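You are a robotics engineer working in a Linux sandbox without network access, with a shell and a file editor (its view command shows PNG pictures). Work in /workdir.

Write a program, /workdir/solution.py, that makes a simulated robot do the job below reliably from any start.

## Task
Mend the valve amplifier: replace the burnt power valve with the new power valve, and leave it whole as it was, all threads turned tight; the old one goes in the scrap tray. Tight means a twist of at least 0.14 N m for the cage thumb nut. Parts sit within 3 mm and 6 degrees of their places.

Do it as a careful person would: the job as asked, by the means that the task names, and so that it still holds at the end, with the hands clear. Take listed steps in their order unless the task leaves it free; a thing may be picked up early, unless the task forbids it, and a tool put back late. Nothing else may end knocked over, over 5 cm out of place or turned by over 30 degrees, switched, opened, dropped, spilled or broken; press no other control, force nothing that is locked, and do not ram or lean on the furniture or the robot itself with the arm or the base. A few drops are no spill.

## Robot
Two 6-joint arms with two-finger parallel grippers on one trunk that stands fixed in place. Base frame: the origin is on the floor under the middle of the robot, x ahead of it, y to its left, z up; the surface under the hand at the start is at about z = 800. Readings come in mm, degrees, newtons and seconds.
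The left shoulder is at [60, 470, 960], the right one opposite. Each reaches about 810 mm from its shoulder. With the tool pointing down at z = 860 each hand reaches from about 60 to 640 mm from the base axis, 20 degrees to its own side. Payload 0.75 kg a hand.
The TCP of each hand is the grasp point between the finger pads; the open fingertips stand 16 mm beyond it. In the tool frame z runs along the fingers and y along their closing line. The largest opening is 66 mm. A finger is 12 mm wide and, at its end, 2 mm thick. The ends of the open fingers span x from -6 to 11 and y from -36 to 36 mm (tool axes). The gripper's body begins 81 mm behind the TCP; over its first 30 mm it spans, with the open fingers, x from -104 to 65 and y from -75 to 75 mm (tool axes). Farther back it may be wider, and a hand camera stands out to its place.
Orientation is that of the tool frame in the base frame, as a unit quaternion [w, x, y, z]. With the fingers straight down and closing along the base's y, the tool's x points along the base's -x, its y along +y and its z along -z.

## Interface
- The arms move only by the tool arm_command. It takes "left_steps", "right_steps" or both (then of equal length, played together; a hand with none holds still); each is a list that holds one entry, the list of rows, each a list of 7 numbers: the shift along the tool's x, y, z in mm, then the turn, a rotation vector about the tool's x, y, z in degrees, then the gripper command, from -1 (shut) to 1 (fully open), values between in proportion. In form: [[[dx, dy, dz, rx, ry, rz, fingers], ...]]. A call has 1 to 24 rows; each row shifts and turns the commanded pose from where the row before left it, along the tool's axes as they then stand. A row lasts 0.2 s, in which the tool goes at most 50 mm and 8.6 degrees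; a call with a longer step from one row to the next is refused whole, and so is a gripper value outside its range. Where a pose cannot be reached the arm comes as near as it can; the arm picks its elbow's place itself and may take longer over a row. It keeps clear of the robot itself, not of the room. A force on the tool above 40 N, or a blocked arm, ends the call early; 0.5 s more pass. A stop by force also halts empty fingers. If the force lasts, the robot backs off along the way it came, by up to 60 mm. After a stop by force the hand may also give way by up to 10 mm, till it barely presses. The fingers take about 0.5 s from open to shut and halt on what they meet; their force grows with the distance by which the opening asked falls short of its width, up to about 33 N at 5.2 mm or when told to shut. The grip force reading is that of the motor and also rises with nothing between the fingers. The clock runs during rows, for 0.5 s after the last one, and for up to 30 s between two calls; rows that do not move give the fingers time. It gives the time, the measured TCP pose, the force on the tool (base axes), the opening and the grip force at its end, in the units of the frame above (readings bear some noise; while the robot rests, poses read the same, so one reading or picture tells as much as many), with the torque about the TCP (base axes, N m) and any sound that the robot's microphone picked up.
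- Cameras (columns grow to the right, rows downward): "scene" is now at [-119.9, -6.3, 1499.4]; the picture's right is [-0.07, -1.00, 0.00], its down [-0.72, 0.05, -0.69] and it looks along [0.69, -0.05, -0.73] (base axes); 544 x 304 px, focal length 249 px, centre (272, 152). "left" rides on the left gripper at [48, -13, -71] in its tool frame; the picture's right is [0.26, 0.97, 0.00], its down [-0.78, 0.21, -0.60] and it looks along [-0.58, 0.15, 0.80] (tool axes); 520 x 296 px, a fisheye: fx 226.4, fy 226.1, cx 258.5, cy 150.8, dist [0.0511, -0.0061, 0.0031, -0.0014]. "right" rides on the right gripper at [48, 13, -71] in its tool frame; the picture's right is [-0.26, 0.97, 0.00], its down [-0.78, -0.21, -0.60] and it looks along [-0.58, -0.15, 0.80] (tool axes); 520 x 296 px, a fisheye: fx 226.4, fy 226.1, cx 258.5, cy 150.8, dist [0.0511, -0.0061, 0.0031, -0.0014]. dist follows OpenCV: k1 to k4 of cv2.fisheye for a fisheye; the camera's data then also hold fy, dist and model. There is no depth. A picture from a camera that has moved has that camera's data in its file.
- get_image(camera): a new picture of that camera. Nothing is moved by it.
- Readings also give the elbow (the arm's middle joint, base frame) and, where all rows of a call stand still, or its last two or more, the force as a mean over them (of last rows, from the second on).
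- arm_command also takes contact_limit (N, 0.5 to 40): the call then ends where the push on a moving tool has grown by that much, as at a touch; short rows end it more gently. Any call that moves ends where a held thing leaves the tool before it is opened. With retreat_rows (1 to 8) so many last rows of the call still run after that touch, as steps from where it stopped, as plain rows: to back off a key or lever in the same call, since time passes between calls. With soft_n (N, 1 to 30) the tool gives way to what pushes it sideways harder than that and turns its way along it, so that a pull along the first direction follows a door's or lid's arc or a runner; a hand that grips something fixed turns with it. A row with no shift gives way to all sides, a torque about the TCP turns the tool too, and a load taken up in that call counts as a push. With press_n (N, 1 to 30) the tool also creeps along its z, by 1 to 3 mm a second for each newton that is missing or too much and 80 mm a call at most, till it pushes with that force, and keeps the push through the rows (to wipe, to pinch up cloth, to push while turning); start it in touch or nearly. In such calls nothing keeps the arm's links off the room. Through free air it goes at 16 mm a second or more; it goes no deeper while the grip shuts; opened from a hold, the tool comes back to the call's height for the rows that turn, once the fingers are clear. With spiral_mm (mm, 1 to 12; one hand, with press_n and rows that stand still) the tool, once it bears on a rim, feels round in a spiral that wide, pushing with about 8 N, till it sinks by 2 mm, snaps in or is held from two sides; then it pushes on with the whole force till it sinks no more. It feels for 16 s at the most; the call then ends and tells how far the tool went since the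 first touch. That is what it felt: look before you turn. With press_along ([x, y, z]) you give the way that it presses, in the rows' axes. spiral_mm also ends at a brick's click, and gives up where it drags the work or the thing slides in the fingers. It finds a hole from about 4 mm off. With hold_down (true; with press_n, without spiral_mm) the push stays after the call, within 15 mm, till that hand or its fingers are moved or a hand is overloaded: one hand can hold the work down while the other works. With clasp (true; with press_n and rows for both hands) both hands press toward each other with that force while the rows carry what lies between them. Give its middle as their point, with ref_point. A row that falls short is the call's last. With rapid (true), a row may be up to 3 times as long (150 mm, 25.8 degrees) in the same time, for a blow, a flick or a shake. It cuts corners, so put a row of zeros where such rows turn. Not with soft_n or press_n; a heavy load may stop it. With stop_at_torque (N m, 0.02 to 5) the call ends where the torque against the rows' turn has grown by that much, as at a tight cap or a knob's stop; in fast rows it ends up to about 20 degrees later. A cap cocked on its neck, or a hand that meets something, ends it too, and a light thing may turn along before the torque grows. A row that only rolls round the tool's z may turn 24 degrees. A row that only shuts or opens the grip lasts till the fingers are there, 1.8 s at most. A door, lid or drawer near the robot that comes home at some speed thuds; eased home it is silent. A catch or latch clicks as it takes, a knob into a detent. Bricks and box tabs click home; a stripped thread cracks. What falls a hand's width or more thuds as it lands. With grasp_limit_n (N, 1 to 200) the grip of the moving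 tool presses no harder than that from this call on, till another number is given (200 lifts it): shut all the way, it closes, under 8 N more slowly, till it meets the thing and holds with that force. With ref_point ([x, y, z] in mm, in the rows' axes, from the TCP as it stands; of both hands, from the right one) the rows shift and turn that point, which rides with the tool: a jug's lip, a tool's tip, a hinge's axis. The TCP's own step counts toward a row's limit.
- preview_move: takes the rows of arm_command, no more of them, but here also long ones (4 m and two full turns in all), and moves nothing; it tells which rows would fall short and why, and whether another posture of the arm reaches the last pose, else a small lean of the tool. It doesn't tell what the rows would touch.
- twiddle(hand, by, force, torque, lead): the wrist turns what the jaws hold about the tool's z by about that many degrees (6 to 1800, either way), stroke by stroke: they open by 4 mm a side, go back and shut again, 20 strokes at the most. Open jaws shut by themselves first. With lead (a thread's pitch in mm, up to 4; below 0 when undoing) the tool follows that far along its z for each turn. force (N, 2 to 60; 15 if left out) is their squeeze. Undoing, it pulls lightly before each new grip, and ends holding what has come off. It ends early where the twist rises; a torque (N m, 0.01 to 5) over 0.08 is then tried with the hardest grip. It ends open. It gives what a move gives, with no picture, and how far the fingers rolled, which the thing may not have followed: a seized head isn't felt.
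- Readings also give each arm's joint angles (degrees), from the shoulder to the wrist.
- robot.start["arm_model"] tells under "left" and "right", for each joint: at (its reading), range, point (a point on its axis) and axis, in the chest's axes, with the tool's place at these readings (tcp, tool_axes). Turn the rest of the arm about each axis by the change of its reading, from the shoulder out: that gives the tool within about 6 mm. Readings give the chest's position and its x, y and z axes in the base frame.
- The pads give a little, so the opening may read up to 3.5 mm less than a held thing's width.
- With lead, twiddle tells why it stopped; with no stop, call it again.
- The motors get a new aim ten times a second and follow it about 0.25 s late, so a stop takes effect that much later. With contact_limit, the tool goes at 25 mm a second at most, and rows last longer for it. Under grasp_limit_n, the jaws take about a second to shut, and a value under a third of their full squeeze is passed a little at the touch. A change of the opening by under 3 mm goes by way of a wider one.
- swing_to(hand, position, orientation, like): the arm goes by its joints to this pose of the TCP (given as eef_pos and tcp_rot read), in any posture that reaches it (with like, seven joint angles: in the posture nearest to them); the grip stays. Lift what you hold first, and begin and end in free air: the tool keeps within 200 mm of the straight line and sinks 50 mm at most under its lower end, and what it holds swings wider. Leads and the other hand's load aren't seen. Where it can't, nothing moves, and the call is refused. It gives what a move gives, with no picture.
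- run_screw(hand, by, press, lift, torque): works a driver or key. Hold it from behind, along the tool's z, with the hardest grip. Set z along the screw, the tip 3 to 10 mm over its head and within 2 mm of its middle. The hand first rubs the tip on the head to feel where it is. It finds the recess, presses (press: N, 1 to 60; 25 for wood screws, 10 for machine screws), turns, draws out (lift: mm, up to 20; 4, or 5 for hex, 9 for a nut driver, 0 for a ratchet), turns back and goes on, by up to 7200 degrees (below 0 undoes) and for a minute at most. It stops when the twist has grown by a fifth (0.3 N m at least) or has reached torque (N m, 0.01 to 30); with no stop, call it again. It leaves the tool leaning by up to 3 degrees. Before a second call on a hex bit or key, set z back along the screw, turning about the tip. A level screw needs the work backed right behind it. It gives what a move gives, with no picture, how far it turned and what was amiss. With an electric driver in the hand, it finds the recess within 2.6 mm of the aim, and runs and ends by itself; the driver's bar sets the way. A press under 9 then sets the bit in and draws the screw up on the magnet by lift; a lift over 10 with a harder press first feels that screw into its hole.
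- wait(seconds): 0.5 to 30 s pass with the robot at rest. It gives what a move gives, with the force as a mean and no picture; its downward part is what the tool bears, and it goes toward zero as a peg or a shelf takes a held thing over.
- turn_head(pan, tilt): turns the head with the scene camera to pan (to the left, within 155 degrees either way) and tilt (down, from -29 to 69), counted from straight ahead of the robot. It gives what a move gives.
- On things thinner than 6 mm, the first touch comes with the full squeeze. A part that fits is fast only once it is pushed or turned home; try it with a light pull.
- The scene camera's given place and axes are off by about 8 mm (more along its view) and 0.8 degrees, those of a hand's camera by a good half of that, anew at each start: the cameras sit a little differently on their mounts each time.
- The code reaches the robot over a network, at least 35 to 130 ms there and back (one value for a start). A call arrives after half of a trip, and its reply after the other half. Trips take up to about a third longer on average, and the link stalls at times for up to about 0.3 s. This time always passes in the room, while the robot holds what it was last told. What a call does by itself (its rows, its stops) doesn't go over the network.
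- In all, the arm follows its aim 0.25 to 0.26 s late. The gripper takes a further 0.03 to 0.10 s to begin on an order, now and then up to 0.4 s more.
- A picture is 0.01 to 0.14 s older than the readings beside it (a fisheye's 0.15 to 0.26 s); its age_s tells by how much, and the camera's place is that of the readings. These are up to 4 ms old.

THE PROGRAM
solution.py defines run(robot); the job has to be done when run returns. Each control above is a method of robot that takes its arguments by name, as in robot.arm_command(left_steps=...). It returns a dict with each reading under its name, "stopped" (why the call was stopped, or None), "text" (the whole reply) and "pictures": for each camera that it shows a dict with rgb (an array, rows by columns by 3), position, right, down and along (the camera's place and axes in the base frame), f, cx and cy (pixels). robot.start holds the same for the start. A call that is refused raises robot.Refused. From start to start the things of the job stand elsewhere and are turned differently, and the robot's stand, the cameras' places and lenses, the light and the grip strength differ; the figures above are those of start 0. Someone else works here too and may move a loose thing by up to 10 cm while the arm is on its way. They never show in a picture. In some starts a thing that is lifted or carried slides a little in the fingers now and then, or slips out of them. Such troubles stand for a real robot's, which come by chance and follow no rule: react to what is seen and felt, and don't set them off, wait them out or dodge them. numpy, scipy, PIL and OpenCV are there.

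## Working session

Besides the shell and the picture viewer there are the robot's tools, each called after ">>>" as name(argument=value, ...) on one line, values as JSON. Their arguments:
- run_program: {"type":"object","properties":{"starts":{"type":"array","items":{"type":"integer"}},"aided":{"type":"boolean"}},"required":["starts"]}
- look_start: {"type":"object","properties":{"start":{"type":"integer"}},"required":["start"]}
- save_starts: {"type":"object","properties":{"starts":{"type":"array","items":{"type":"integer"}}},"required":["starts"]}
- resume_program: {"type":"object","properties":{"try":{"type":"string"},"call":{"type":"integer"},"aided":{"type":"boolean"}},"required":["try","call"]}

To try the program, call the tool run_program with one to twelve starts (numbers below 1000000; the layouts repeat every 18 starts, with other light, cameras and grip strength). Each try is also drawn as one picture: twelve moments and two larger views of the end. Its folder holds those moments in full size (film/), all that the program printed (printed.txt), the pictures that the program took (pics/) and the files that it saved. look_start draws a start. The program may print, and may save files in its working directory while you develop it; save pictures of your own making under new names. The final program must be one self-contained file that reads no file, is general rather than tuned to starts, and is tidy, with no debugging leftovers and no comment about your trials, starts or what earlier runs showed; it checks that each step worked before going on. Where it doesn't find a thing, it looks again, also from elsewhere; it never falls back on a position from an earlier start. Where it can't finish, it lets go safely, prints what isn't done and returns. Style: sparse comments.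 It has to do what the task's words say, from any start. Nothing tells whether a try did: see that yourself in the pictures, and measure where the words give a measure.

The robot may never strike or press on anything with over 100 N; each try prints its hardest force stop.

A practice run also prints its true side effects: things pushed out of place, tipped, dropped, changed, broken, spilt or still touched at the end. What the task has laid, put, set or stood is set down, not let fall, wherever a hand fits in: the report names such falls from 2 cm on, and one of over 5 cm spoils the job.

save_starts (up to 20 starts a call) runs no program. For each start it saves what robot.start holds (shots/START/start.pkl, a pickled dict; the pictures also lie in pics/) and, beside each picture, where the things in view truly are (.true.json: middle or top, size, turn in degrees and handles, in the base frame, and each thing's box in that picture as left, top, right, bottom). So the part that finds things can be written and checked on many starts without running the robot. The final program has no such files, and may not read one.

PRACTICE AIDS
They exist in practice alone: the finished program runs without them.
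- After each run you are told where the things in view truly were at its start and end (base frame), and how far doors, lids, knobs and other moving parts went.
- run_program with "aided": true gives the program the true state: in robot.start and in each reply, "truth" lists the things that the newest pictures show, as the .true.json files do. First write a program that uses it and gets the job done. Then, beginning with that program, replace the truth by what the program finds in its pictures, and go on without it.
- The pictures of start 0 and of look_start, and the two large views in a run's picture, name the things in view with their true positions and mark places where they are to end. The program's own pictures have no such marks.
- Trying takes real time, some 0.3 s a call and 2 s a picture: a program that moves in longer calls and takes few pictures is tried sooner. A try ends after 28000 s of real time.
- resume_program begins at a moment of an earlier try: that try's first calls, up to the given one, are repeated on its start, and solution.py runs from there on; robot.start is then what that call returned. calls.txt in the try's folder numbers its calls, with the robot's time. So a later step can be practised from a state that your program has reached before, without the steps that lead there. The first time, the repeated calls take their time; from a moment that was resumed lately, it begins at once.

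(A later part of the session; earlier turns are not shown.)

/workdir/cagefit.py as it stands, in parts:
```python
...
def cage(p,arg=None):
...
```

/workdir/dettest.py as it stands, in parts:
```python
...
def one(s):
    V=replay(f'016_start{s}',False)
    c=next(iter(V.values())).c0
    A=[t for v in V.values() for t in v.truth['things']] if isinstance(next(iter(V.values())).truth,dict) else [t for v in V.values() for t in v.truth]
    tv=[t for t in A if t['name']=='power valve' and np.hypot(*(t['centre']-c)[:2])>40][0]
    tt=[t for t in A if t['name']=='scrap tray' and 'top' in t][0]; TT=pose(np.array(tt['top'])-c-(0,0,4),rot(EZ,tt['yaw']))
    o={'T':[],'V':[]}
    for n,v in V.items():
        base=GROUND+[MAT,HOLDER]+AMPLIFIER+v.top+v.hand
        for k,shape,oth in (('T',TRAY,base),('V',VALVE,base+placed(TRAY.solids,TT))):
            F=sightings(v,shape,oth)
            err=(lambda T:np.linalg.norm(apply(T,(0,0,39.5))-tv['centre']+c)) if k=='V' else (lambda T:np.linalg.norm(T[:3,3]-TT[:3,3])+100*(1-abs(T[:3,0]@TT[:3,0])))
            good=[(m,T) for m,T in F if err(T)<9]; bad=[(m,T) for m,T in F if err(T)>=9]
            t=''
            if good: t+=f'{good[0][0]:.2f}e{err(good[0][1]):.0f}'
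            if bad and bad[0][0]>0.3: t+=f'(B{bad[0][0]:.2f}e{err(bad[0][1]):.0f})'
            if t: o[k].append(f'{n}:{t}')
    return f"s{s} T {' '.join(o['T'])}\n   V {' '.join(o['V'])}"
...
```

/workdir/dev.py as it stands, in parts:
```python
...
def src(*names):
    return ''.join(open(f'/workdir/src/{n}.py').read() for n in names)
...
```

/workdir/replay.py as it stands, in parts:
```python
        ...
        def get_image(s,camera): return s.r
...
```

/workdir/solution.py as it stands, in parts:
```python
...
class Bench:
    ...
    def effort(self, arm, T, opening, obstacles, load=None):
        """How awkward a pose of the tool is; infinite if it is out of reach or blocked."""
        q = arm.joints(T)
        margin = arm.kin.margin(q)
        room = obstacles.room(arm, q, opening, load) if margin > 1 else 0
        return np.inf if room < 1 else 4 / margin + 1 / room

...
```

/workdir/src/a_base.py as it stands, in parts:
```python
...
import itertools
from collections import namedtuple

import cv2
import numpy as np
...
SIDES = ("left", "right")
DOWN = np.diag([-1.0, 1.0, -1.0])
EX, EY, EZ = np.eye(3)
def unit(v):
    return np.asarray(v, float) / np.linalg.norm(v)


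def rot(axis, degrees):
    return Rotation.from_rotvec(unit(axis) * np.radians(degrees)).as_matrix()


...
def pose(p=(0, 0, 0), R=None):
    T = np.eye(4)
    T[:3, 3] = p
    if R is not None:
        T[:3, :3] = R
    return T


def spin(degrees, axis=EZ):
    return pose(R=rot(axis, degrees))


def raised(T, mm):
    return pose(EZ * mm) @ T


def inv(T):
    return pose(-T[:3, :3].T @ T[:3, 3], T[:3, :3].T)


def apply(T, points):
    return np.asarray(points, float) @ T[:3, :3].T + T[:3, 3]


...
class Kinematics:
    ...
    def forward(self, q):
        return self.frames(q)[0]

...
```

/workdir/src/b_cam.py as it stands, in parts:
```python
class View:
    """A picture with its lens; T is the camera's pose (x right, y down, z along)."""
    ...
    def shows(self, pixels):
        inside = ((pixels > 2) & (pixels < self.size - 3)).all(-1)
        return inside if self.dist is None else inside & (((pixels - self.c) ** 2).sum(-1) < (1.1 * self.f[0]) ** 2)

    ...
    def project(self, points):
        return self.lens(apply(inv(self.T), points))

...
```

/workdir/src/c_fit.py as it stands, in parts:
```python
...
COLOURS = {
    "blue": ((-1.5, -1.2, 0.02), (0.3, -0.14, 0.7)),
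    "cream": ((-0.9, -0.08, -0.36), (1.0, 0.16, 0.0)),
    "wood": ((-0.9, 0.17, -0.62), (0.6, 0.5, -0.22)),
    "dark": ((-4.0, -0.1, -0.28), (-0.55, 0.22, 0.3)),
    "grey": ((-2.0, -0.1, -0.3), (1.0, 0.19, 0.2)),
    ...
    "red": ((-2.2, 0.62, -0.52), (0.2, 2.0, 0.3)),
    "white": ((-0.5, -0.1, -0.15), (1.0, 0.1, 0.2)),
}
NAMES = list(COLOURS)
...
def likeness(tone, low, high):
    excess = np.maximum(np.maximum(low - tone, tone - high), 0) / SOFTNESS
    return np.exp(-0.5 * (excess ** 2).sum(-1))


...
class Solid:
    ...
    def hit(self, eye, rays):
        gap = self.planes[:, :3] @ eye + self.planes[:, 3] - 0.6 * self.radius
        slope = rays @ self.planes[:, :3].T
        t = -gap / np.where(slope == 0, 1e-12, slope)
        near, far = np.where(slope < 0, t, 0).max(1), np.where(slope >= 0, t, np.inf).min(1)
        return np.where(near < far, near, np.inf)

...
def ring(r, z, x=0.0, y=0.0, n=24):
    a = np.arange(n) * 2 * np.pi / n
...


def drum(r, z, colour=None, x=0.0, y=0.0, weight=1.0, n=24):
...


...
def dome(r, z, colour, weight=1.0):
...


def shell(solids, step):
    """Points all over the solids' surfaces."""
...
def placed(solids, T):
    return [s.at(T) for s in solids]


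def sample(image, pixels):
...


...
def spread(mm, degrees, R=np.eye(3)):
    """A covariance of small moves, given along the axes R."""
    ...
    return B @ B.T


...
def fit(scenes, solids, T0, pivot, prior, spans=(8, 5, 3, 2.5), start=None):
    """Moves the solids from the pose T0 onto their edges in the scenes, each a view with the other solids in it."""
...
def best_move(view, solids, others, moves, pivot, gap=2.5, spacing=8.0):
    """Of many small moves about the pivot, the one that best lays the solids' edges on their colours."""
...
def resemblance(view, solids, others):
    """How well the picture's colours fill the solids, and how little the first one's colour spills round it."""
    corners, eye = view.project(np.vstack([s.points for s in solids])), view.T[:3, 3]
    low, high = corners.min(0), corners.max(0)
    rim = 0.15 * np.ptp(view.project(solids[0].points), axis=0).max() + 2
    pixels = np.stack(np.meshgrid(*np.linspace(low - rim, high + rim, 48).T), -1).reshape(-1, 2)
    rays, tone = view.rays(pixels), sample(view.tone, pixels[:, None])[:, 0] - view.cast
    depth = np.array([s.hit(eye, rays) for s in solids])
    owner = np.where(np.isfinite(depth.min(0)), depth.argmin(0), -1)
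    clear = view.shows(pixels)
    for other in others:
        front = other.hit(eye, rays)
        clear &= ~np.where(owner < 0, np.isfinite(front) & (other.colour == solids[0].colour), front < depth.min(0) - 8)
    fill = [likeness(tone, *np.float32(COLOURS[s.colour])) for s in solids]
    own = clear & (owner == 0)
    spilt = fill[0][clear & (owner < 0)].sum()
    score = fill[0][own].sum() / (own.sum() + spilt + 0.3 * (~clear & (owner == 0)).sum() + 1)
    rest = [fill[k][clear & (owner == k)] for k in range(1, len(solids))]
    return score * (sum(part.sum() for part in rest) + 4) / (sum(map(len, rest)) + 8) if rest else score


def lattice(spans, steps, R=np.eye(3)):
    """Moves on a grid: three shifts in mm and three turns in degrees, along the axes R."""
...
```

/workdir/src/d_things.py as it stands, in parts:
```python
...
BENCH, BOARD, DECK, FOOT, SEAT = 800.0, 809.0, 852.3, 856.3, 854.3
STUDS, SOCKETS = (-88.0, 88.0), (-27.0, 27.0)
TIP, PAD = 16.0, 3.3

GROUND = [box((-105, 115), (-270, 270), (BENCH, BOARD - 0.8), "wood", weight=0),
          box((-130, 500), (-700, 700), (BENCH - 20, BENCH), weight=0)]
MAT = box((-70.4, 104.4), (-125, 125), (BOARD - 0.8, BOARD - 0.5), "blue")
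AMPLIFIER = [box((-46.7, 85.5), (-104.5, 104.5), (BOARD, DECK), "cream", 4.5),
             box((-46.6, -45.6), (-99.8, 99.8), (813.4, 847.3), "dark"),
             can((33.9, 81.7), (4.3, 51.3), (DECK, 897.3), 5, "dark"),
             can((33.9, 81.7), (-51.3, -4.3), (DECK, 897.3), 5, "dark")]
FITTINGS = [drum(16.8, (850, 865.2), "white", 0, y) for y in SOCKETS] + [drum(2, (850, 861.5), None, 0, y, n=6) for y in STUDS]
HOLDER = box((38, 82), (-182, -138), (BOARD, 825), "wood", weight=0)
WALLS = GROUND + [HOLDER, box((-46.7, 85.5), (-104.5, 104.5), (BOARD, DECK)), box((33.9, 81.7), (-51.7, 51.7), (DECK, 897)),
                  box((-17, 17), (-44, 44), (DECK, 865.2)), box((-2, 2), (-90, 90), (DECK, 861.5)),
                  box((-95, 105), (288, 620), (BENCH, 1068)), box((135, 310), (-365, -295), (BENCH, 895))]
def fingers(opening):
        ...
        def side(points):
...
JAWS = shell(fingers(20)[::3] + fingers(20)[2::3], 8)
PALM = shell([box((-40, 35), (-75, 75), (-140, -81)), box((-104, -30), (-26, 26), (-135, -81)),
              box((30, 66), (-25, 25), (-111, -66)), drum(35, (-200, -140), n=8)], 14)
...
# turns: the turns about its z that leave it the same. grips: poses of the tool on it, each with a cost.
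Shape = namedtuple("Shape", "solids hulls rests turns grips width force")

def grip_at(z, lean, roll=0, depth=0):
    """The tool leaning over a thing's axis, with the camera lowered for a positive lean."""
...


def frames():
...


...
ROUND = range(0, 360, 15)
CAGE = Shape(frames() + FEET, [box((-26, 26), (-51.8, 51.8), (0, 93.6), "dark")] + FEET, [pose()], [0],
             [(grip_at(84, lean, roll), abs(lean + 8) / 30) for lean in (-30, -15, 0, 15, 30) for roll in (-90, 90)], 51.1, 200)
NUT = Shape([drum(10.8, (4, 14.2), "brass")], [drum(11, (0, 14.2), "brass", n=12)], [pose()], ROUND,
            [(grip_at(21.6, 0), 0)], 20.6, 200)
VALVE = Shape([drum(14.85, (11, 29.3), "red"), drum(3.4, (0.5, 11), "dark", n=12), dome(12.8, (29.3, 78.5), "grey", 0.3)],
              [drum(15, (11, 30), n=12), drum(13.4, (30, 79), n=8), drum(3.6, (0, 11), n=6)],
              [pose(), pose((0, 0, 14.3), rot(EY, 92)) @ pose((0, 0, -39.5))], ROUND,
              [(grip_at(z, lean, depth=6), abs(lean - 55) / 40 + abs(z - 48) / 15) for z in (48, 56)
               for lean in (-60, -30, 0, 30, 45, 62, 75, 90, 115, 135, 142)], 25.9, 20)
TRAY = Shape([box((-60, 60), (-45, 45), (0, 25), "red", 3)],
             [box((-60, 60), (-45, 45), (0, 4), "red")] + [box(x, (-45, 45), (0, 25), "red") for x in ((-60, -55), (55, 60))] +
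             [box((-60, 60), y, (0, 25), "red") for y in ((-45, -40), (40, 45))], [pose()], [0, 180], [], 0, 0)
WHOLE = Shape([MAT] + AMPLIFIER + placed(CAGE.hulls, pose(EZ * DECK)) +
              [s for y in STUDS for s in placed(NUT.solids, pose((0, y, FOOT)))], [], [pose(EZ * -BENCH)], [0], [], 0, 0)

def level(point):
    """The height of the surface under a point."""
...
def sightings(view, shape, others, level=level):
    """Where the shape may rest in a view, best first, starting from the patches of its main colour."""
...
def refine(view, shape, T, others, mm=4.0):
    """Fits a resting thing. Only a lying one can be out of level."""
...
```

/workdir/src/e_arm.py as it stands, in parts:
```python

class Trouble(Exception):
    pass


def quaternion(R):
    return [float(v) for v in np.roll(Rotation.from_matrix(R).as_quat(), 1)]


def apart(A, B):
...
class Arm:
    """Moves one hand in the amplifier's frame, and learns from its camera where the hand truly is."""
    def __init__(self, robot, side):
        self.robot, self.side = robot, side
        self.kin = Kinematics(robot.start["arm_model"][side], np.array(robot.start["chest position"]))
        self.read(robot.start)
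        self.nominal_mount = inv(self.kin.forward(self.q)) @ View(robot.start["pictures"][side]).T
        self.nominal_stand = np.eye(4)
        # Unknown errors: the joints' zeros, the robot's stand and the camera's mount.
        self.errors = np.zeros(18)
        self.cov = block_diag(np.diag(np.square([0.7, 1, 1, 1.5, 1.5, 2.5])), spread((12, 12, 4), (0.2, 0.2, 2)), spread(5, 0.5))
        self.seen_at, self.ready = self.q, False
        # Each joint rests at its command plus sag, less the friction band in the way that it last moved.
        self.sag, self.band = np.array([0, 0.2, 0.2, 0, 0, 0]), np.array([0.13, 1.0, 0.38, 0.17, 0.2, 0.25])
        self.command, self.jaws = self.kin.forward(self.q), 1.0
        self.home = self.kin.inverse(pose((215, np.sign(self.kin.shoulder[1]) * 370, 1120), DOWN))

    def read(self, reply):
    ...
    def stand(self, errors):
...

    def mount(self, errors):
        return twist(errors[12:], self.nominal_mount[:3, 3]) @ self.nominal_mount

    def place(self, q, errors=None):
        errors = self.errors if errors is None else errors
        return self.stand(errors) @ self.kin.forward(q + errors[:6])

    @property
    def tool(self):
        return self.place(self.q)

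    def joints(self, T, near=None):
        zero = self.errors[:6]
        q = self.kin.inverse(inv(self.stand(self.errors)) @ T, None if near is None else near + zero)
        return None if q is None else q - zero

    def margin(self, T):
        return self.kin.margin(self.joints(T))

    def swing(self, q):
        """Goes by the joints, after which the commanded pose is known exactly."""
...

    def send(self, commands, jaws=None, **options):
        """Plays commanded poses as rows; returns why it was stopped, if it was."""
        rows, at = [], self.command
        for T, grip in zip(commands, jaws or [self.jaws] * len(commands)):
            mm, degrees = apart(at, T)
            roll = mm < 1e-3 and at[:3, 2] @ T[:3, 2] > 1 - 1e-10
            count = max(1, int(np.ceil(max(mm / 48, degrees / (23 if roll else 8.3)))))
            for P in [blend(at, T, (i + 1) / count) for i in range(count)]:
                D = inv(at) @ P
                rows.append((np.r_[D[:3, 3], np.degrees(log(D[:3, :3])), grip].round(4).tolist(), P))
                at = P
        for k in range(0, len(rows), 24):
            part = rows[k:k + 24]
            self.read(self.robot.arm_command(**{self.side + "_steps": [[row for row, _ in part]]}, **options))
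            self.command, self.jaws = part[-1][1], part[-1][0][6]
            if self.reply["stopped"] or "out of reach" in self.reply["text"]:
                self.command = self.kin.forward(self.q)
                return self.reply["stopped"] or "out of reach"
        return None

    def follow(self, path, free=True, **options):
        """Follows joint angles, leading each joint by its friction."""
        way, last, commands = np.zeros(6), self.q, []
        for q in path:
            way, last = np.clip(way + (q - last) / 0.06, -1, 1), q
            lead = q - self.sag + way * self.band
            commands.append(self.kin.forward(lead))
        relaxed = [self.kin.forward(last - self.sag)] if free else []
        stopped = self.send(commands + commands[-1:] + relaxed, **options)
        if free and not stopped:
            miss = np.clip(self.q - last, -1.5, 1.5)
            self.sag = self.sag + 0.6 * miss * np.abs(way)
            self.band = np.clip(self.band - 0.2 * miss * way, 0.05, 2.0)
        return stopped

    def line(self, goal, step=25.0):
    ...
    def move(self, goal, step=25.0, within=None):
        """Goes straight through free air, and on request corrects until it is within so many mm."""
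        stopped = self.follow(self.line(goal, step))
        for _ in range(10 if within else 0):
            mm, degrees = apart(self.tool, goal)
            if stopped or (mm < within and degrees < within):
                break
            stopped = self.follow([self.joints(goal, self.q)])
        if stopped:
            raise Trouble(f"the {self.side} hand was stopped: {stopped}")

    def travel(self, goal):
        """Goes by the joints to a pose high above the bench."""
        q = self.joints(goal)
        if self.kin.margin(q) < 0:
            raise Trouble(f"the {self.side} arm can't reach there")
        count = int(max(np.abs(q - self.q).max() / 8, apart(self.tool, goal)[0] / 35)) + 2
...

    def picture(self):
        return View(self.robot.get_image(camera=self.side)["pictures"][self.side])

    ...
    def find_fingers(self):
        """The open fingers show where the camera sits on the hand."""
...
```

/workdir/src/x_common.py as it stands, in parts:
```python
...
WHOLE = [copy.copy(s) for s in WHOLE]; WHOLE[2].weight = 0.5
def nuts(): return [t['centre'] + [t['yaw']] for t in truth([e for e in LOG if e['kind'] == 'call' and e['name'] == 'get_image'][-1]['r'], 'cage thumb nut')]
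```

View /workdir/tmp/a.png

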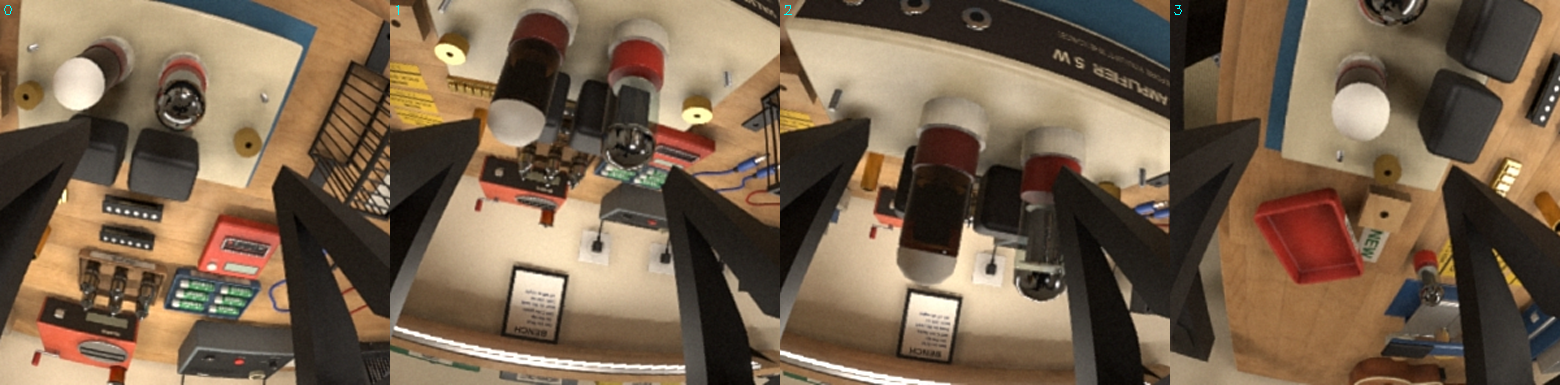

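```bash
cd /workdir; python3 - <<'E'
s=open('src/c_fit.py').read()
s=s.replace('''    "white": ((-0.5, -0.1, -0.15), (1.0, 0.1, 0.2)),
''','''    "maroon": ((-2.2, 0.48, -0.4), (-0.5, 0.9, 0.1)),
    "smoke": ((-3.0, 0.1, -0.4), (-0.7, 0.36, 0.1)),
    "white": ((-0.1, -0.05, -0.2), (1.0, 0.14, 0.2)),
''')
s=s.replace("if rest else score\n","if rest else score ** 2\n")
open('src/c_fit.py','w').write(s)
s=open('src/d_things.py').read()
s=s.replace("[(grip_at(21.6, 0), 0)], 20.6, 200)","[(pose(EZ * 21.6, DOWN), 0)], 20.6, 200)")
s=s.replace("TRAY = Shape(",'''BURNT = VALVE._replace(solids=[drum(14.85, (11, 29.3), "maroon"), VALVE.solids[1], drum(12.8, (29.3, 65), "smoke", weight=0.5),
                               dome(12.8, (65, 78.5), "white", 0.5)])
TRAY = Shape(''')
s=s.replace('''FITTINGS = [drum(16.8, (850, 865.2), "white", 0, y)''','''FITTINGS = [drum(16.8, (850, 865.2), "cream", 0, y)''')
open('src/d_things.py','w').write(s)
E
cat > src/f_bench.py <<'E'


class Thing:
    """A loose thing: it stands at T, or rides in an arm's hand at held, or has yet to be found."""

    def __init__(self, name, shape, T=None):
        self.name, self.shape, self.T = name, shape, T
        self.shell = shell(shape.hulls, 8)
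        self.centre = shape.solids[0].points.mean(0)
        self.arm = self.held = None
        self.last_seen = EZ * DECK


class Obstacles:
    def __init__(self, solids):
        self.planes = np.vstack([s.planes for s in solids]).astype(np.float32)
        self.starts = np.cumsum([0] + [len(s.planes) for s in solids[:-1]])

    def distance(self, points):
        heights = self.planes[:, :3] @ points.T.astype(np.float32) + self.planes[:, 3:]
        return np.maximum.reduceat(heights, self.starts).min(0)

    def room(self, arm, q, opening, load=None, extra=0.0):
        """The least gap round the hand, its load and the forearm, as a share of the gap that is needed there."""
        T, joints, _ = arm.kin.frames(q + arm.errors[:6])
        hand = np.vstack([PALM, JAWS + np.outer(np.sign(JAWS[:, 1]), EY) * (opening / 2 - 10)])
        needed = 1.2 + 0.08 * (TIP - hand[:, 2])
        if load is not None:
            hand, needed = np.vstack([hand, load]), np.r_[needed, np.full(len(load), 3.0)]
        points = apply(arm.stand(arm.errors), np.vstack([apply(T, hand), np.linspace(joints[2], joints[3], 8)]))
        gaps = self.distance(points)
        gaps[:len(PALM)] = np.minimum(gaps[:len(PALM)], np.maximum(points[:len(PALM), 2] - CLUTTER[1], CLUTTER[0] - points[:len(PALM), 0]))
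        return (gaps / (np.r_[needed, np.full(8, 60)] + extra)).min()


class Bench:
    """What stands where, and how the hands get about among it. One hand is out at a time."""

    def __init__(self, robot):
        self.robot = robot
        self.arms = [Arm(robot, side) for side in SIDES]
        self.things = []

    def hulls(self, but=None):
        return [s for t in self.things if t.T is not None and t is not but for s in placed(t.shape.hulls, t.T)]

    def obstacles(self, but=None):
        return Obstacles(WALLS + self.hulls(but))

    def scenery(self, view, but=None):
        held = [s for t in self.things if t.arm and t is not but for s in placed(t.shape.hulls, t.arm.tool @ t.held)]
        return GROUND + [MAT, HOLDER] + AMPLIFIER + FITTINGS + self.hulls(but) + view.hand + held

    def load(self, arm):
        return next((apply(t.held, t.shell) for t in self.things if t.arm is arm), None)

    def route(self, arm, q):
        """A way by the joints, with the shoulder lifted on the way by as much as it takes."""
        obstacles, load = self.obstacles(), self.load(arm)
        room = lambda joints, extra=0: obstacles.room(arm, joints, arm.opening, load, extra)
        least = min(1.0, room(arm.q) - 0.1, room(q) - 0.1)
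        t = np.linspace(0, 1, 41)[:, None]
        for lift in (0, 3, 6, 10, 14, 19, 25, 32, 40):
            path = arm.q + (3 - 2 * t) * t * t * (q - arm.q) - lift * np.sqrt(np.abs(np.sin(np.pi * t))) * np.eye(6)[1]
            poses = [arm.kin.forward(p) for p in path]
            along = np.r_[0, np.cumsum([np.hypot(*np.multiply(apart(A, B), (1, 4.5))) for A, B in zip(poses, poses[1:])])]
            extra = np.minimum(0.2 * np.minimum(along, along[-1] - along), 15)
            if all(room(p, e) >= least for p, e in zip(path, extra)):
                count = int(along[-1] / 33) + 2
                marks = np.r_[0.3, 1:count, count - 0.3, count] / count * along[-1]
                return np.array([np.interp(marks, along, column) for column in path.T]).T
        raise Trouble(f"there is no free way for the {arm.side} hand")

    def park(self, arm):
        if arm.out:
            arm.follow(self.route(arm, arm.home))

    def bring(self, arm, T):
        for other in self.arms:
            if other is not arm:
                self.park(other)
        arm.follow(self.route(arm, arm.joints(T)))

    def above(self, arm, T):
        """The lowest pose straight over T where the hand and its load are clear of everything."""
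        obstacles, load, best = self.obstacles(), self.load(arm), T
        for height in range(10, 160, 5):
            q = arm.joints(raised(T, height))
            if arm.kin.margin(q) < 0:
                break
            best = raised(T, height)
            if min(obstacles.room(arm, q, opening, load, 7) for opening in (0, arm.opening)) >= 1:
                break
        return best

    def withdraw(self, arm):
        arm.move(self.above(arm, arm.tool), 10)

    def look(self, arm):
        held = [s for t in self.things if t.arm is arm for s in placed(t.shape.hulls, t.held)]
        return arm.look(AMPLIFIER, GROUND + [MAT] + FITTINGS + self.hulls(), held)

    def vantage(self, point, distance, arms=None, unlike=(), but=None):
        """Brings a camera to see a point from the handiest side that differs from the given directions."""
        obstacles, screens, options = self.obstacles(), self.obstacles(but), []
        for arm, yaw, tilt in itertools.product(arms or self.arms, range(0, 360, 20), (-25, -10, 5, 20)):
            R = rot(EZ, yaw) @ rot(EY, -tilt) @ DOWN
            along = R @ arm.nominal_mount[:3, 2]
            T = pose(point - distance * along - R @ arm.nominal_mount[:3, 3], R)
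            q = arm.joints(T)
            if arm.kin.margin(q) > 4 and obstacles.room(arm, q, 66, self.load(arm), 15) > 1:
                hidden = screens.distance(point - np.outer(np.arange(25, distance, 10), along)).min() < 10
                alike = sum(max(along @ d - 0.75, 0) for d in unlike)
                busy = any(other.out for other in self.arms if other is not arm) + 9 * (self.load(arm) is not None)
                options.append((np.abs(q - arm.q).sum() / 300 + abs(tilt) / 40 + 4 * hidden + 12 * alike + busy, arm, T))
        if not options:
            if distance > 600:
                raise Trouble("no camera can get a view there")
            return self.vantage(point, distance + 40, arms, unlike, but)
        _, arm, T = min(options, key=lambda option: option[0])
        self.bring(arm, T)
        if self.load(arm) is None and arm.opening < 60:
            arm.grip(66)
        return arm

    def peek(self, point, distance, **options):
        return self.look(self.vantage(np.array(point, float), distance, **options))

    def candidates(self, thing, view):
        others, obstacles = self.scenery(view, thing), self.obstacles(thing)
        return [(score, T) for score, T in sightings(view, thing.shape, others)
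                if score > 0.25 and -140 < T[0, 3] < 330 and obstacles.distance(apply(T, thing.shell)).min() > -9]

    def confirm(self, thing, point):
        """Takes two close looks at a sighting, and keeps the pose that best suits both."""
        distance, views, poses = 110 + np.ptp(thing.shell, axis=0).max() * 0.8, [], []
        for _ in range(2):
            views.append(self.peek(point, distance, unlike=[v.T[:3, 2] for v in views]))
            poses += [T for _, T in self.candidates(thing, views[-1]) if np.linalg.norm(apply(T, thing.centre) - point) < 40]
            if not poses:
                return False
            point = apply(poses[0], thing.centre)

        def judge(T):
            scores = []
            for view in views:
                others = self.scenery(view, thing)
                T = refine(view, thing.shape, T, others, 2).T
                scores.append(resemblance(view, placed(thing.shape.solids, T), others))
            return (max(scores) + np.mean(scores)) / 2, T

        score, T = max(map(judge, poses), key=lambda verdict: verdict[0])
        if score > 0.47:
            thing.T = T
        return score > 0.47

    def find(self, thing):
        """Searches outward from where the thing was last seen, and then again from other sides."""
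        thing.T, seen = None, {}
        points = sorted(SEARCH + [tuple(thing.last_seen)], key=lambda p: np.linalg.norm(p - thing.last_seen))
        for _ in range(3):
            rejected = []
            for point in points:
                view = self.peek(point, 280, unlike=seen.setdefault(point, []))
                seen[point].append(view.T[:3, 2])
                for score, T in self.candidates(thing, view):
                    spot = apply(T, thing.centre)
                    if score > 0.33 and all(np.linalg.norm(spot - other) > 30 for other in rejected):
                        if self.confirm(thing, spot):
                            return
                        rejected.append(spot)
        raise Lost(f"the {thing.name} can't be found")

    def bare(self, view, points):
        """The share of these points on the bench that show bare wood, or None if the view misses them."""
        eye, pixels = view.T[:3, 3], view.project(points)
        reach = np.linalg.norm(points - eye, axis=1)
        front = np.min([s.hit(eye, (points - eye) / reach[:, None]) for s in self.scenery(view)], 0)
        clear = view.shows(pixels) & (front > reach - 15)
        wood = likeness(sample(view.tone, pixels[:, None])[:, 0] - view.cast, *np.float32(COLOURS["wood"]))
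        return wood[clear].mean() if clear.mean() > 0.6 else None
E
cat > src/g_hands.py <<'E'


class Hands(Bench):
    """Picks things up and puts them down, always straight up and down."""

    def effort(self, arm, T, opening, obstacles, rise):
        """How awkward a pose of the tool is; infinite if it is out of reach or blocked."""
        q = arm.joints(T)
        margin = arm.kin.margin(q)
        if margin > 1:
            margin = min(margin, arm.margin(raised(T, rise)))
        room = obstacles.room(arm, q, opening) if margin > 1 else 0
        return np.inf if room < 1 else 4 / margin + 1 / room

    def best_goal(self, thing, arm, grip, goals, obstacles):
        shape = thing.shape
        costs = [cost + self.effort(arm, T @ grip, shape.width + 10, obstacles, shape.rise) for T, cost in goals]
        return min(costs), goals[int(np.argmin(costs))][0]

    def plan(self, thing, goals, turns=None):
        """The arm and the pose on the thing that best suit both taking it and giving it to one of the goals."""
        shape, obstacles, best = thing.shape, self.obstacles(thing), (np.inf, None, None, None)
        for (grip, cost), arm in itertools.product(sorted(shape.grips, key=lambda g: g[1]), self.arms):
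            cost += 0.2 * (not arm.out)
            if cost > best[0]:
                continue
            takes = [thing.T @ spin(turn) @ grip for turn in turns or shape.turns]
            costs = [cost + self.effort(arm, T, shape.width + 14, obstacles, shape.rise) +
                     sum(apart(T, other)[1] < 25 for other in thing.missed) for T in takes]
            if min(costs) < best[0]:
                total = min(costs) + self.best_goal(thing, arm, grip, goals, obstacles)[0]
                if total < best[0]:
                    best = total, arm, grip, takes[int(np.argmin(costs))] @ inv(grip)
        return best

    def check(self, thing, arm, mm=3.0):
        """Looks at a standing thing and follows a small move of it."""
        view = self.look(arm)
        others, centre = self.scenery(view, thing), apply(thing.T, thing.centre)
        moves = lattice((2 * mm, 2 * mm, 0, 0, 0, 0), (1,) * 6)
        nudge = best_move(view, placed(thing.shape.solids, thing.T), others, moves, centre)[0]
        found = refine(view, thing.shape, nudge @ thing.T, others, mm)
        if found.share < 0.35 or found.count < 12:
            thing.T, thing.last_seen = None, centre
            raise Trouble(f"the {thing.name} is not where it was")
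        thing.T = found.T

    def check_held(self, thing):
        """Looks at how the thing now sits between the fingers."""
        arm = thing.arm
        view = self.look(arm)
        if abs(arm.opening - thing.shape.width) > 4:
            raise Trouble(f"the {thing.name} has slipped from the fingers")
        T, R, pads = view.tool @ thing.held, view.tool[:3, :3], apply(view.tool, (PAD, 0, 8))
        others = self.scenery(view, thing)
        moves = lattice((5, 0, 5, 0, 10, 0), (1, 1, 1, 1, 1, 1), R)
        start = best_move(view, placed(thing.shape.solids, T), others, moves, pads)[0] @ T
        found = fit([(view, others)], thing.shape.solids, T, pads, spread((3, 0.4, 3), (0.7, 5, 0.7), R), (5, 4, 3, 2.5), start)
        if found.share > 0.35 and found.count >= 12:
            thing.held = inv(view.tool) @ found.T

    def reach(self, thing, arm, grip):
        """Brings the open fingers round the thing, looking at it on the way."""
        planned = thing.T
        arm.grip(thing.shape.width + 15)
        self.bring(arm, self.above(arm, thing.T @ grip))
        for height, within in ((12, None), (0, 0.8), (0, 0.6)):
            self.check(thing, arm)
            if height and (np.array(apart(planned, thing.T)) > (8, 12)).any():
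                raise Trouble(f"the {thing.name} has moved")
            arm.move(raised(thing.T @ grip, height), 8, within)

    def close(self, thing, arm, grip):
        arm.grip(0, grasp_limit_n=thing.shape.force)
        if abs(arm.opening - thing.shape.width) > 4:
            thing.missed.append(thing.T @ grip)
            arm.grip(thing.shape.width + 15)
            raise Trouble(f"the fingers did not get a proper hold of the {thing.name}")
        thing.T, thing.arm, thing.held, thing.missed = None, arm, inv(grip), []

    def pick(self, thing, goals):
        if thing.T is None:
            self.find(thing)
        cost, arm, grip, T = self.plan(thing, goals)
        if cost == np.inf:
            raise Lost(f"the {thing.name} is out of reach")
        thing.T = T
        self.reach(thing, arm, grip)
        self.close(thing, arm, grip)
        arm.lean_on(raised(arm.tool, 12), 3)
        self.withdraw(arm)

    def lower(self, thing, goal, height):
        """Lets the thing down till it bears; returns how high over the goal that was."""
        arm = thing.arm
        for h in np.arange(height - 4, -6, -2.0):
            arm.lean_on(raised(goal, h) @ inv(thing.held))
            left = (arm.tool @ thing.held)[2, 3] - goal[2, 3]
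            if arm.force[2] > 5.5 and left > h + 0.5:
                break
        return left

    def release(self, thing):
        arm = thing.arm
        thing.T, thing.arm = arm.tool @ thing.held, None
        arm.grip(thing.shape.width + 10)

    def put(self, thing, goals, entry=0.0):
        """Sets the thing down, or so many mm deep into its place; where it catches, tries a little to the side."""
        arm = thing.arm
        self.check_held(thing)
        cost, goal = self.best_goal(thing, arm, inv(thing.held), goals, self.obstacles())
        if cost == np.inf:
            raise Trouble(f"the {thing.name} can't be put there as it is held")
        self.bring(arm, self.above(arm, goal @ inv(thing.held)))
        self.check_held(thing)
        for x, y in OFFSETS if entry else OFFSETS[:1]:
            aim = pose((x, y, 0)) @ goal
            arm.move(raised(aim, entry + 6) @ inv(thing.held), 8, 1.0)
            self.check_held(thing)
            arm.move(raised(aim, entry + 4) @ inv(thing.held), 4, 0.5 if entry else 1.0)
            if self.lower(thing, aim, entry + 4) < (entry / 2.5 or 9):
                self.release(thing)
                thing.T = goal if entry else thing.T
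                return arm
        raise Trouble(f"the {thing.name} does not go into its place")
E
cat > src/h_job.py <<'E'


def turned(T, turns=ROUND, cost=0.0):
    return [(T @ spin(turn), cost) for turn in turns]


class Job(Hands):
    def __init__(self, robot):
        super().__init__(robot)
        self.cage = Thing("cage", CAGE, pose(EZ * DECK))
        self.nuts = [Thing("thumb nut", NUT, pose((0, y, FOOT))) for y in STUDS]
        self.valves = [Thing("power valve", VALVE, pose((0, y, SEAT))) for y in SOCKETS]
        self.tray, self.new = Thing("scrap tray", TRAY), Thing("new valve", VALVE)
        self.things = [self.cage, self.tray, self.new] + self.nuts + self.valves
        self.old = self.socket = None

    def steps(self):
        nuts = list(zip(self.nuts, STUDS))
        return ([("find the amplifier", self.locate), ("find the scrap tray", partial(self.find, self.tray)),
                 ("find the new valve", partial(self.find, self.new))] +
                [("take a thumb nut off", partial(self.unscrew, *nut)) for nut in nuts] +
                [("lift the cage off", self.park_cage), ("tell which valve is burnt", self.tell_valves),
                 ("put the burnt valve in the tray", self.scrap), ("fit the new valve", self.fit_valve),
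                 ("put the cage back", self.fit_cage)] +
                [("screw a thumb nut on tight", partial(self.screw, *nut)) for nut in nuts])

    def locate(self):
        for arm in self.arms:
            arm.swing(arm.home)
            for roll in (0, 40, -40, 80):
                arm.swing(arm.home + roll * np.eye(6)[5])
                if arm.find_fingers():
                    break
            else:
                raise Lost(f"the {arm.side} camera doesn't show the fingers")
        for pan, tilt in ((5, 50), (25, 55), (-20, 55), (0, 40), (0, 62)):
            self.robot.turn_head(pan=pan, tilt=tilt)
            view = View(self.robot.get_image(camera="scene")["pictures"]["scene"])
            found = [T for score, T in sightings(view, WHOLE, [], lambda point: BENCH) if score > 0.25 and T[0, 0] > 0.3]
            if found:
                break
        else:
            raise Lost("the amplifier is not in sight")
        for arm in self.arms:
            arm.nominal_stand = inv(found[0])
        for arm in self.arms:
            views = []
            while sum(view.sure for view in views) < 2:
                if len(views) > 6:
                    raise Lost(f"the {arm.side} camera doesn't recognise the amplifier")
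                self.vantage(np.array((15, 0, DECK)), 270, [arm], [view.T[:3, 2] for view in views], self.cage)
                views.append(arm.look(WHOLE.solids, GROUND))

    def move(self, thing, goals, entry=0.0):
        if thing.arm is None:
            self.pick(thing, goals)
        arm = self.put(thing, goals, entry)
        self.withdraw(arm)
        return arm

    def stud(self, y, rise):
        """A nut on its stud, turned so that the hand's camera and motor keep clear of the cage."""
        return pose((0, y, FOOT + rise), rot(EZ, -90 * np.sign(y)))

    def centre_on(self, nut, arm, y, expected):
        """Measures how far a nut stands over the cage's foot, and sets the fingers round it."""
        view, T = self.look(arm), self.stud(y, expected)
        found = fit([(view, self.scenery(view, nut))], NUT.solids, T, T[:3, 3], spread((0.6, 0.6, 3), 0.1), (6, 4, 3, 2.5))
        if found.share < 0.35:
            nut.T, nut.last_seen = None, T[:3, 3]
            raise Trouble("the thumb nut is not on its stud")
        nut.T = found.T
        arm.move(nut.T @ NUT.grips[0][0], 5, 0.7)
        return nut.T[2, 3] - FOOT

    def strokes(self, arm, way, count):
        """Turns a nut with a light pinch, which gives the wrist's small errors room."""
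        loose, tight = 27 / 33 - 1, 17 / 33 - 1
        turns = [-16] + [-16, -15.7, 0, 15.7, 16, 15.8, 0, -15.8] * count + [0] * 4
        turns[-6:-4] = 8, 0.1
        jaws = [loose] + ([loose] + [tight] * 4 + [loose] * 3) * count + [loose] * 4
        arm.send([arm.command @ spin(way * turn) for turn in turns], jaws, grasp_limit_n=200)

    def comes_off(self, nut, arm):
        grip = NUT.grips[0][0]
        arm.grip(0)
        start = arm.tool
        for height in (3, 6):
            arm.lean_on(raised(start, height))
            if arm.force[2] < -6:
                arm.lean_on(start)
                arm.grip(27)
                return False
        self.close(nut, arm, grip)
        self.withdraw(arm)
        return True

    def on_stud(self, nut, y):
        return nut.T is not None and np.hypot(nut.T[0, 3], nut.T[1, 3] - y) < 3 and nut.T[2, 3] < FOOT + 7

    def reach_stud(self, nut, y):
        nut.T = self.stud(y, nut.T[2, 3] - FOOT)
        cost, arm, grip, _ = self.plan(nut, [(nut.T, 0)], [0])
        if cost == np.inf:
            raise Lost("a thumb nut is out of reach")
        self.reach(nut, arm, grip)
        return arm

    def unscrew(self, nut, y):
        if nut.T is None and nut.arm is None:
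            self.find(nut)
        if self.on_stud(nut, y):
            arm = self.reach_stud(nut, y)
            rise = self.centre_on(nut, arm, y, nut.T[2, 3] - FOOT)
            for _ in range(20):
                if rise > 4 and self.comes_off(nut, arm):
                    break
                count = 12 if rise < 3.8 else 4
                self.strokes(arm, -1, count)
                rise = self.centre_on(nut, arm, y, rise + 0.06 * count)
            else:
                raise Trouble("the thumb nut does not come off")
        spots = [(self.stud(y, 0), x, cost) for x, cost in ((36, 0), (58, 0.5), (-30, 1))]
        self.move(nut, [goal for T, x, cost in spots for goal in turned(pose((x, 0, DECK - FOOT)) @ T, (0, 20, -20), cost)])

    def screw(self, nut, y):
        if self.on_stud(nut, y):
            arm = self.reach_stud(nut, y)
        else:
            goal = self.stud(y, 4.4)
            if nut.arm is None:
                self.pick(nut, [(goal, 0)])
            arm = self.put(nut, [(goal, 0)])
        rise = self.centre_on(nut, arm, y, nut.T[2, 3] - FOOT)
        for _ in range(20):
            if rise < 0.8 and self.tighten(arm):
                self.centre_on(nut, arm, y, 0)
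                self.withdraw(arm)
                return
            count = int(np.clip(rise / 0.06 - 2, 3, 12))
            self.strokes(arm, 1, count)
            rise = self.centre_on(nut, arm, y, max(rise - 0.06 * count, 0))
        raise Trouble("the thumb nut does not get tight")

    def tighten(self, arm):
        """A few strokes with the full grip, till the twist is well over what is asked."""
        middle = arm.command
        for _ in range(3):
            arm.send([middle @ spin(-16)] * 2)
            rest = arm.torque[2]
            arm.grip(0)
            for turn in (-6, 2, 9, 16):
                arm.send([middle @ spin(turn)] * 2)
                twist = arm.torque[2] - rest
                if twist > TIGHT:
                    break
            arm.grip(27)
            arm.send([middle] * 2)
            if twist > TIGHT:
                return True
        return False

    def free_spots(self, thing, spots):
        """The goals among these that leave a good gap to the other loose things."""
        loose = Obstacles([HOLDER] + self.hulls(thing))
        gaps = [loose.distance(apply(T, thing.shell)).min() for T in spots]
        return [(T, 30 / gap) for T, gap in zip(spots, gaps) if gap > 15]

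    def park_cage(self):
        spots = [pose((5, y, BOARD), rot(EZ, yaw)) for y in (180, 205, 230) for yaw in (90, -90)]
        spots += [pose((x, y, BENCH), rot(EZ, yaw)) for x, y in ((0, -340), (0, -390), (0, -440)) for yaw in (90, -90)]
        self.check(self.cage, self.move(self.cage, self.free_spots(self.cage, spots)))

    def tell_valves(self):
        seen = []
        for _ in range(4):
            view = self.peek((0, 0, SEAT + 60), 200, unlike=seen)
            seen.append(view.T[:3, 2])
            domes = [apply(valve.T, ring(5, 76)) for valve in self.valves]
            white = [likeness(sample(view.tone, view.project(p)[:, None]) - view.cast, *np.float32(COLOURS["white"])).mean() for p in domes]
            if view.sure and abs(white[0] - white[1]) > 0.4:
                self.old = self.valves[int(np.argmax(white))]
                self.old.name, self.old.shape, self.socket = "burnt valve", BURNT, self.old.T
                return
        raise Lost("neither valve looks burnt")

    def scrap(self):
        if self.tray.T is None:
            self.find(self.tray)
        elif self.old.arm is None:
            self.check(self.tray, self.vantage(apply(self.tray.T, self.tray.centre), 220, but=self.tray))
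        lying = [raised(self.tray.T, 4) @ spin(yaw + end) @ VALVE.rests[1] for yaw in (0, 20, -20) for end in (0, 180)]
        self.move(self.old, [goal for T in lying for goal in turned(T)])

    def fit_valve(self):
        self.check(self.new, self.move(self.new, turned(self.socket), 11), 1)

    def fit_cage(self):
        self.move(self.cage, [(pose(EZ * DECK), 0)], 9.2)

    def recover(self):
        """Takes stock of the hands after a trouble, and lifts them clear."""
        for arm in self.arms:
            if arm.out:
                arm.settle()
                for thing in self.things:
                    if thing.arm is arm and abs(arm.opening - thing.shape.width) > 4:
                        thing.arm, thing.last_seen = None, apply(arm.tool @ thing.held, thing.centre)
                        thing.last_seen[2] = level(thing.last_seen) + 15
                self.withdraw(arm)

    def attempt(self, step):
        for left in reversed(range(8)):
            try:
                if left < 7:
                    self.recover()
                return step()
            except (Trouble, self.robot.Refused) as trouble:
                print("trouble:", trouble)
                if not left:
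                    raise Lost(trouble)

    def leave(self):
        self.recover()
        for arm in self.arms:
            self.park(arm)


def run(robot):
    job = Job(robot)
    steps = job.steps()
    try:
        while steps:
            job.attempt(steps[0][1])
            steps.pop(0)
    except Lost as reason:
        print(f"Giving up, as {reason}. Not done: {'; '.join(name for name, _ in steps)}.")
    job.attempt(job.leave)
E
python3 - <<'E'
s=open('/workdir/src/a_base.py').read()
s=s.replace("from collections import namedtuple\n","from collections import namedtuple\nfrom functools import partial\n")
open('/workdir/src/a_base.py','w').write(s)
s=open('/workdir/src/f_bench.py').read()
s=s.replace("        self.last_seen = EZ * DECK\n","        self.last_seen, self.missed = np.array((20, -170, BOARD)), []\n")
open('/workdir/src/f_bench.py','w').write(s)
s=open('/workdir/src/d_things.py').read()
s=s.replace('"solids hulls rests turns grips width force"','"solids hulls rests turns grips width force rise", defaults=[[], 0, 0, 0]')
s=s.replace("51.1, 200)","51.1, 200, 95)").replace("20.6, 200)","20.6, 200, 25)").replace("25.9, 20)","25.9, 20, 45)").replace("[0, 180], [], 0, 0)","[0, 180])").replace("[0], [], 0, 0)","[0])")
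s=s.replace("TIP, PAD = 16.0, 3.3\n",'''TIP, PAD = 16.0, 3.3
TIGHT = 0.24
# Beyond this x, odds and ends may stand up to this height.
CLUTTER = 150, 850
SEARCH = [(x, y, BOARD) for x, y in ((-10, -220), (160, -180), (-90, -60), (-80, 90), (0, 200), (170, 0), (170, 160), (30, -380))]
OFFSETS = [(0, 0), (0, 0), (1.5, 0), (-1.5, 0), (0, 1.5), (0, -1.5), (2, 2), (-2, -2), (2, -2), (-2, 2)]
''')
open('/workdir/src/d_things.py','w').write(s)
s=open('/workdir/src/e_arm.py').read()
s=s.replace('''class Trouble(Exception):
    pass
''','''class Trouble(Exception):
    """Something went wrong that is worth another try."""


class Lost(Exception):
    """The job can't be finished."""
''')
s=s.replace('''    def joints(self''','''    @property
    def out(self):
        return np.abs(self.q - self.home)[:3].max() > 5

    def joints(self''')
s=s.replace('''    def send(self, commands, jaws=None, **options):
        """Plays commanded poses as rows; returns why it was stopped, if it was."""''','''    def settle(self):
        self.read(self.robot.wait(seconds=0.5))
        if self.command is None:
            self.swing(self.q - self.sag)

    def send(self, commands, jaws=None, **options):
        """Plays commanded poses as rows."""''')
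s=s.replace('''                self.command = self.kin.forward(self.q)
                return self.reply["stopped"] or "out of reach"
        return None
''','''                self.command = None
                raise Trouble(f"the {self.side} hand was stopped: {self.reply['stopped'] or 'out of reach'}")
''')
s=s.replace('''        stopped = self.send(commands + commands[-1:] + relaxed, **options)
        if free and not stopped:''','''        self.send(commands + commands[-1:] + relaxed)
        if free:''').replace("def follow(self, path, free=True, **options):","def follow(self, path, free=True):").replace('''0.05, 2.0)
        return stopped
''','''0.05, 2.0)
''')
old=s[s.index("        stopped = self.follow(self.line(goal, step))\n"):s.index("    def picture(")]
new='''        self.follow(self.line(goal, step))
        for _ in range(10 if within else 0):
            if max(apart(self.tool, goal)) < within:
                break
            self.follow(self.line(goal)[-1:])

    def grip(self, opening, **options):
        self.send([self.command] * 2, [float(np.clip(opening / 33 - 1, -1, 1))] * 2, **options)

    def lean_on(self, goal, step=4.0):
        """Heads for a goal that may lie a little beyond a touch."""
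        self.follow(self.line(goal, step), free=False)

'''
s=s.replace(old,new)
open('/workdir/src/e_arm.py','w').write(s)
E
cat > plantest.py <<'E'
from dev import *
import json,time,sys
from multiprocessing import Pool
exec(src('a_base','b_cam','c_fit','d_things','e_arm','f_bench','g_hands','h_job'))
AX={8:(-18,103),9:(117,92),12:(81,92)}
def setup(s):
    class R: start=pickle.load(open(f'shots/{s}/start.pkl','rb'))
    A=[t for c in ('scene','left','right') for t in json.load(open(f'shots/{s}/pics/000_{c}.true.json'))['things']]
    c=np.array([t['centre'] for t in A if t['name']=='valve cage'][0])*(1,1,0)
    j=Job(R)
    for a in j.arms: a.nominal_stand=pose(-c); a.q=a.home
    tv=[t for t in A if t['name']=='power valve' and np.hypot(*(t['centre']-c)[:2])>40][0]
    tt=[t for t in A if t['name']=='scrap tray' and 'top' in t][0]
    j.tray.T=pose(np.array(tt['top'])-c-(0,0,4),rot(EZ,tt['yaw']))
    j.new.T=pose(tv['centre']-c,rot(EZ,tv['yaw'])@rot(EX,tv['tilt']) if s not in AX else rot(EZ,AX[s][0])@rot(EY,AX[s][1]))@pose((0,0,-39.5))
    if tv['tilt']>45:
        z=j.new.T[:3,2]; y=unit(np.cross(EZ,z)); j.new.T[:3,:3]=np.c_[np.cross(y,z),y,z]
    return j,c
def desc(j,th,goals,turns=None):
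    cost,arm,grip,T=j.plan(th,goals,turns)
    if cost==np.inf: return 'NONE',None
    g=j.best_goal(th,arm,grip,goals,j.obstacles(th))[1]
    lean=np.degrees(np.arctan2(-grip[2,0],-grip[2,2]))
    return f'{arm.side[0]}{lean:.0f}/{cost:.1f}',g
def one(s):
    j,c=setup(s); o=[f'{s} {c[:2]}']; t0=time.time()
    for nut,y in zip(j.nuts,STUDS):
        nut.T=j.stud(y,0); o.append(desc(j,nut,[(nut.T,0)],[0])[0]); nut.T=pose((36,y,DECK))
    G=[]; j.move=lambda th,goals,e=0:G.append(goals); j.check=lambda *a:0; j.vantage=lambda *a,**k:0
    j.park_cage(); d,g=desc(j,j.cage,G[-1]); o+=['cage',d,str(g[:2,3])]; j.cage.T=g
    j.old=j.valves[0]; j.socket=j.old.T; j.scrap(); d,g=desc(j,j.old,G[-1]); o+=['old',d]; j.old.T=g
    j.fit_valve(); d,g=desc(j,j.new,G[-1]); o+=['new',d]; j.new.T=j.socket
    j.fit_cage(); o+=['back',desc(j,j.cage,G[-1])[0],'%.0fs'%(time.time()-t0)]
    return ' '.join(o)
if __name__=='__main__': print('\n'.join(Pool(2).map(one,range(18))))
E
OMP_NUM_THREADS=1 python3 plantest.py
```

```text
0 [355.  80.] r-0/2.0 l-0/1.8 cage r-30/2.4 [   0. -440.] old r62/1.6 new r45/1.6 back r-30/2.1 1s
1 [405. 180.] l-0/1.9 l-0/1.8 cage l-0/2.6 [  5. 180.] old r62/1.7 new l45/1.9 back l-0/1.8 1s
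2 [355.  30.] r-0/1.9 l-0/1.9 cage r-15/1.9 [   0. -440.] old r62/1.6 new r90/2.4 back r-15/1.6 1s
3 [405. 130.] l-0/2.0 l-0/1.8 cage l-15/2.5 [  5. 180.] old r62/1.6 new NONE back l-15/1.9 1s
4 [355.  80.] r-0/2.0 l-0/1.8 cage r-30/2.3 [   0. -440.] old r62/1.5 new NONE back r-30/2.1 1s
5 [405. -20.] r-0/1.9 l-0/2.4 cage r-15/1.6 [   0. -440.] old r62/1.6 new r75/2.3 back r-15/1.4 1s
6 [355.  80.] r-0/2.0 l-0/1.8 cage r-30/2.3 [   0. -440.] old r62/1.6 new r45/1.8 back r-30/2.1 1s
7 [355.  80.] r-0/2.0 l-0/1.8 cage r-30/2.3 [   0. -440.] old r62/1.6 new r45/1.8 back r-30/2.1 1s
8 [355.  80.] r-0/2.0 l-0/1.8 cage r-30/2.3 [   0. -440.] old r62/1.6 new NONE back r-30/2.1 1s
9 [355. 180.] l-0/1.9 l-0/1.8 cage l-0/2.3 [  5. 180.] old r62/1.7 new NONE back l-0/1.8 1s
10 [405.  30.] r-0/1.9 l-0/1.9 cage r-30/2.2 [   0. -440.] old r62/1.6 new r45/1.6 back r-30/2.0 1s
11 [355.  80.] r-0/2.0 l-0/1.8 cage r-30/2.3 [   0. -440.] old r62/1.6 new l62/1.4 back r-30/2.1 1s
12 [455. 180.] l-0/2.0 l-0/1.8 cage l-0/2.4 [  5. 180.] old r75/2.7 new NONE back l-0/1.8 1s
13 [355.  80.] r-0/2.0 l-0/1.8 cage r-30/2.3 [   0. -440.] old r62/1.6 new r45/1.8 back r-30/2.1 1s
14 [355.  30.] r-0/1.9 l-0/1.9 cage r-15/1.8 [   0. -440.] old r62/1.6 new NONE back r-15/1.6 2s
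15 [405.  30.] r-0/1.9 l-0/1.9 cage r-30/2.2 [   0. -440.] old r62/1.6 new l62/1.5 back r-30/2.0 1s
16 [355.  30.] r-0/1.9 l-0/1.9 cage r-15/1.8 [   0. -440.] old r62/1.6 new r45/1.6 back r-15/1.6 1s
17 [355. -20.] r-0/1.8 l-0/2.1 cage r-15/1.5 [   0. -440.] old r62/1.5 new NONE back r-15/1.3 1s
```

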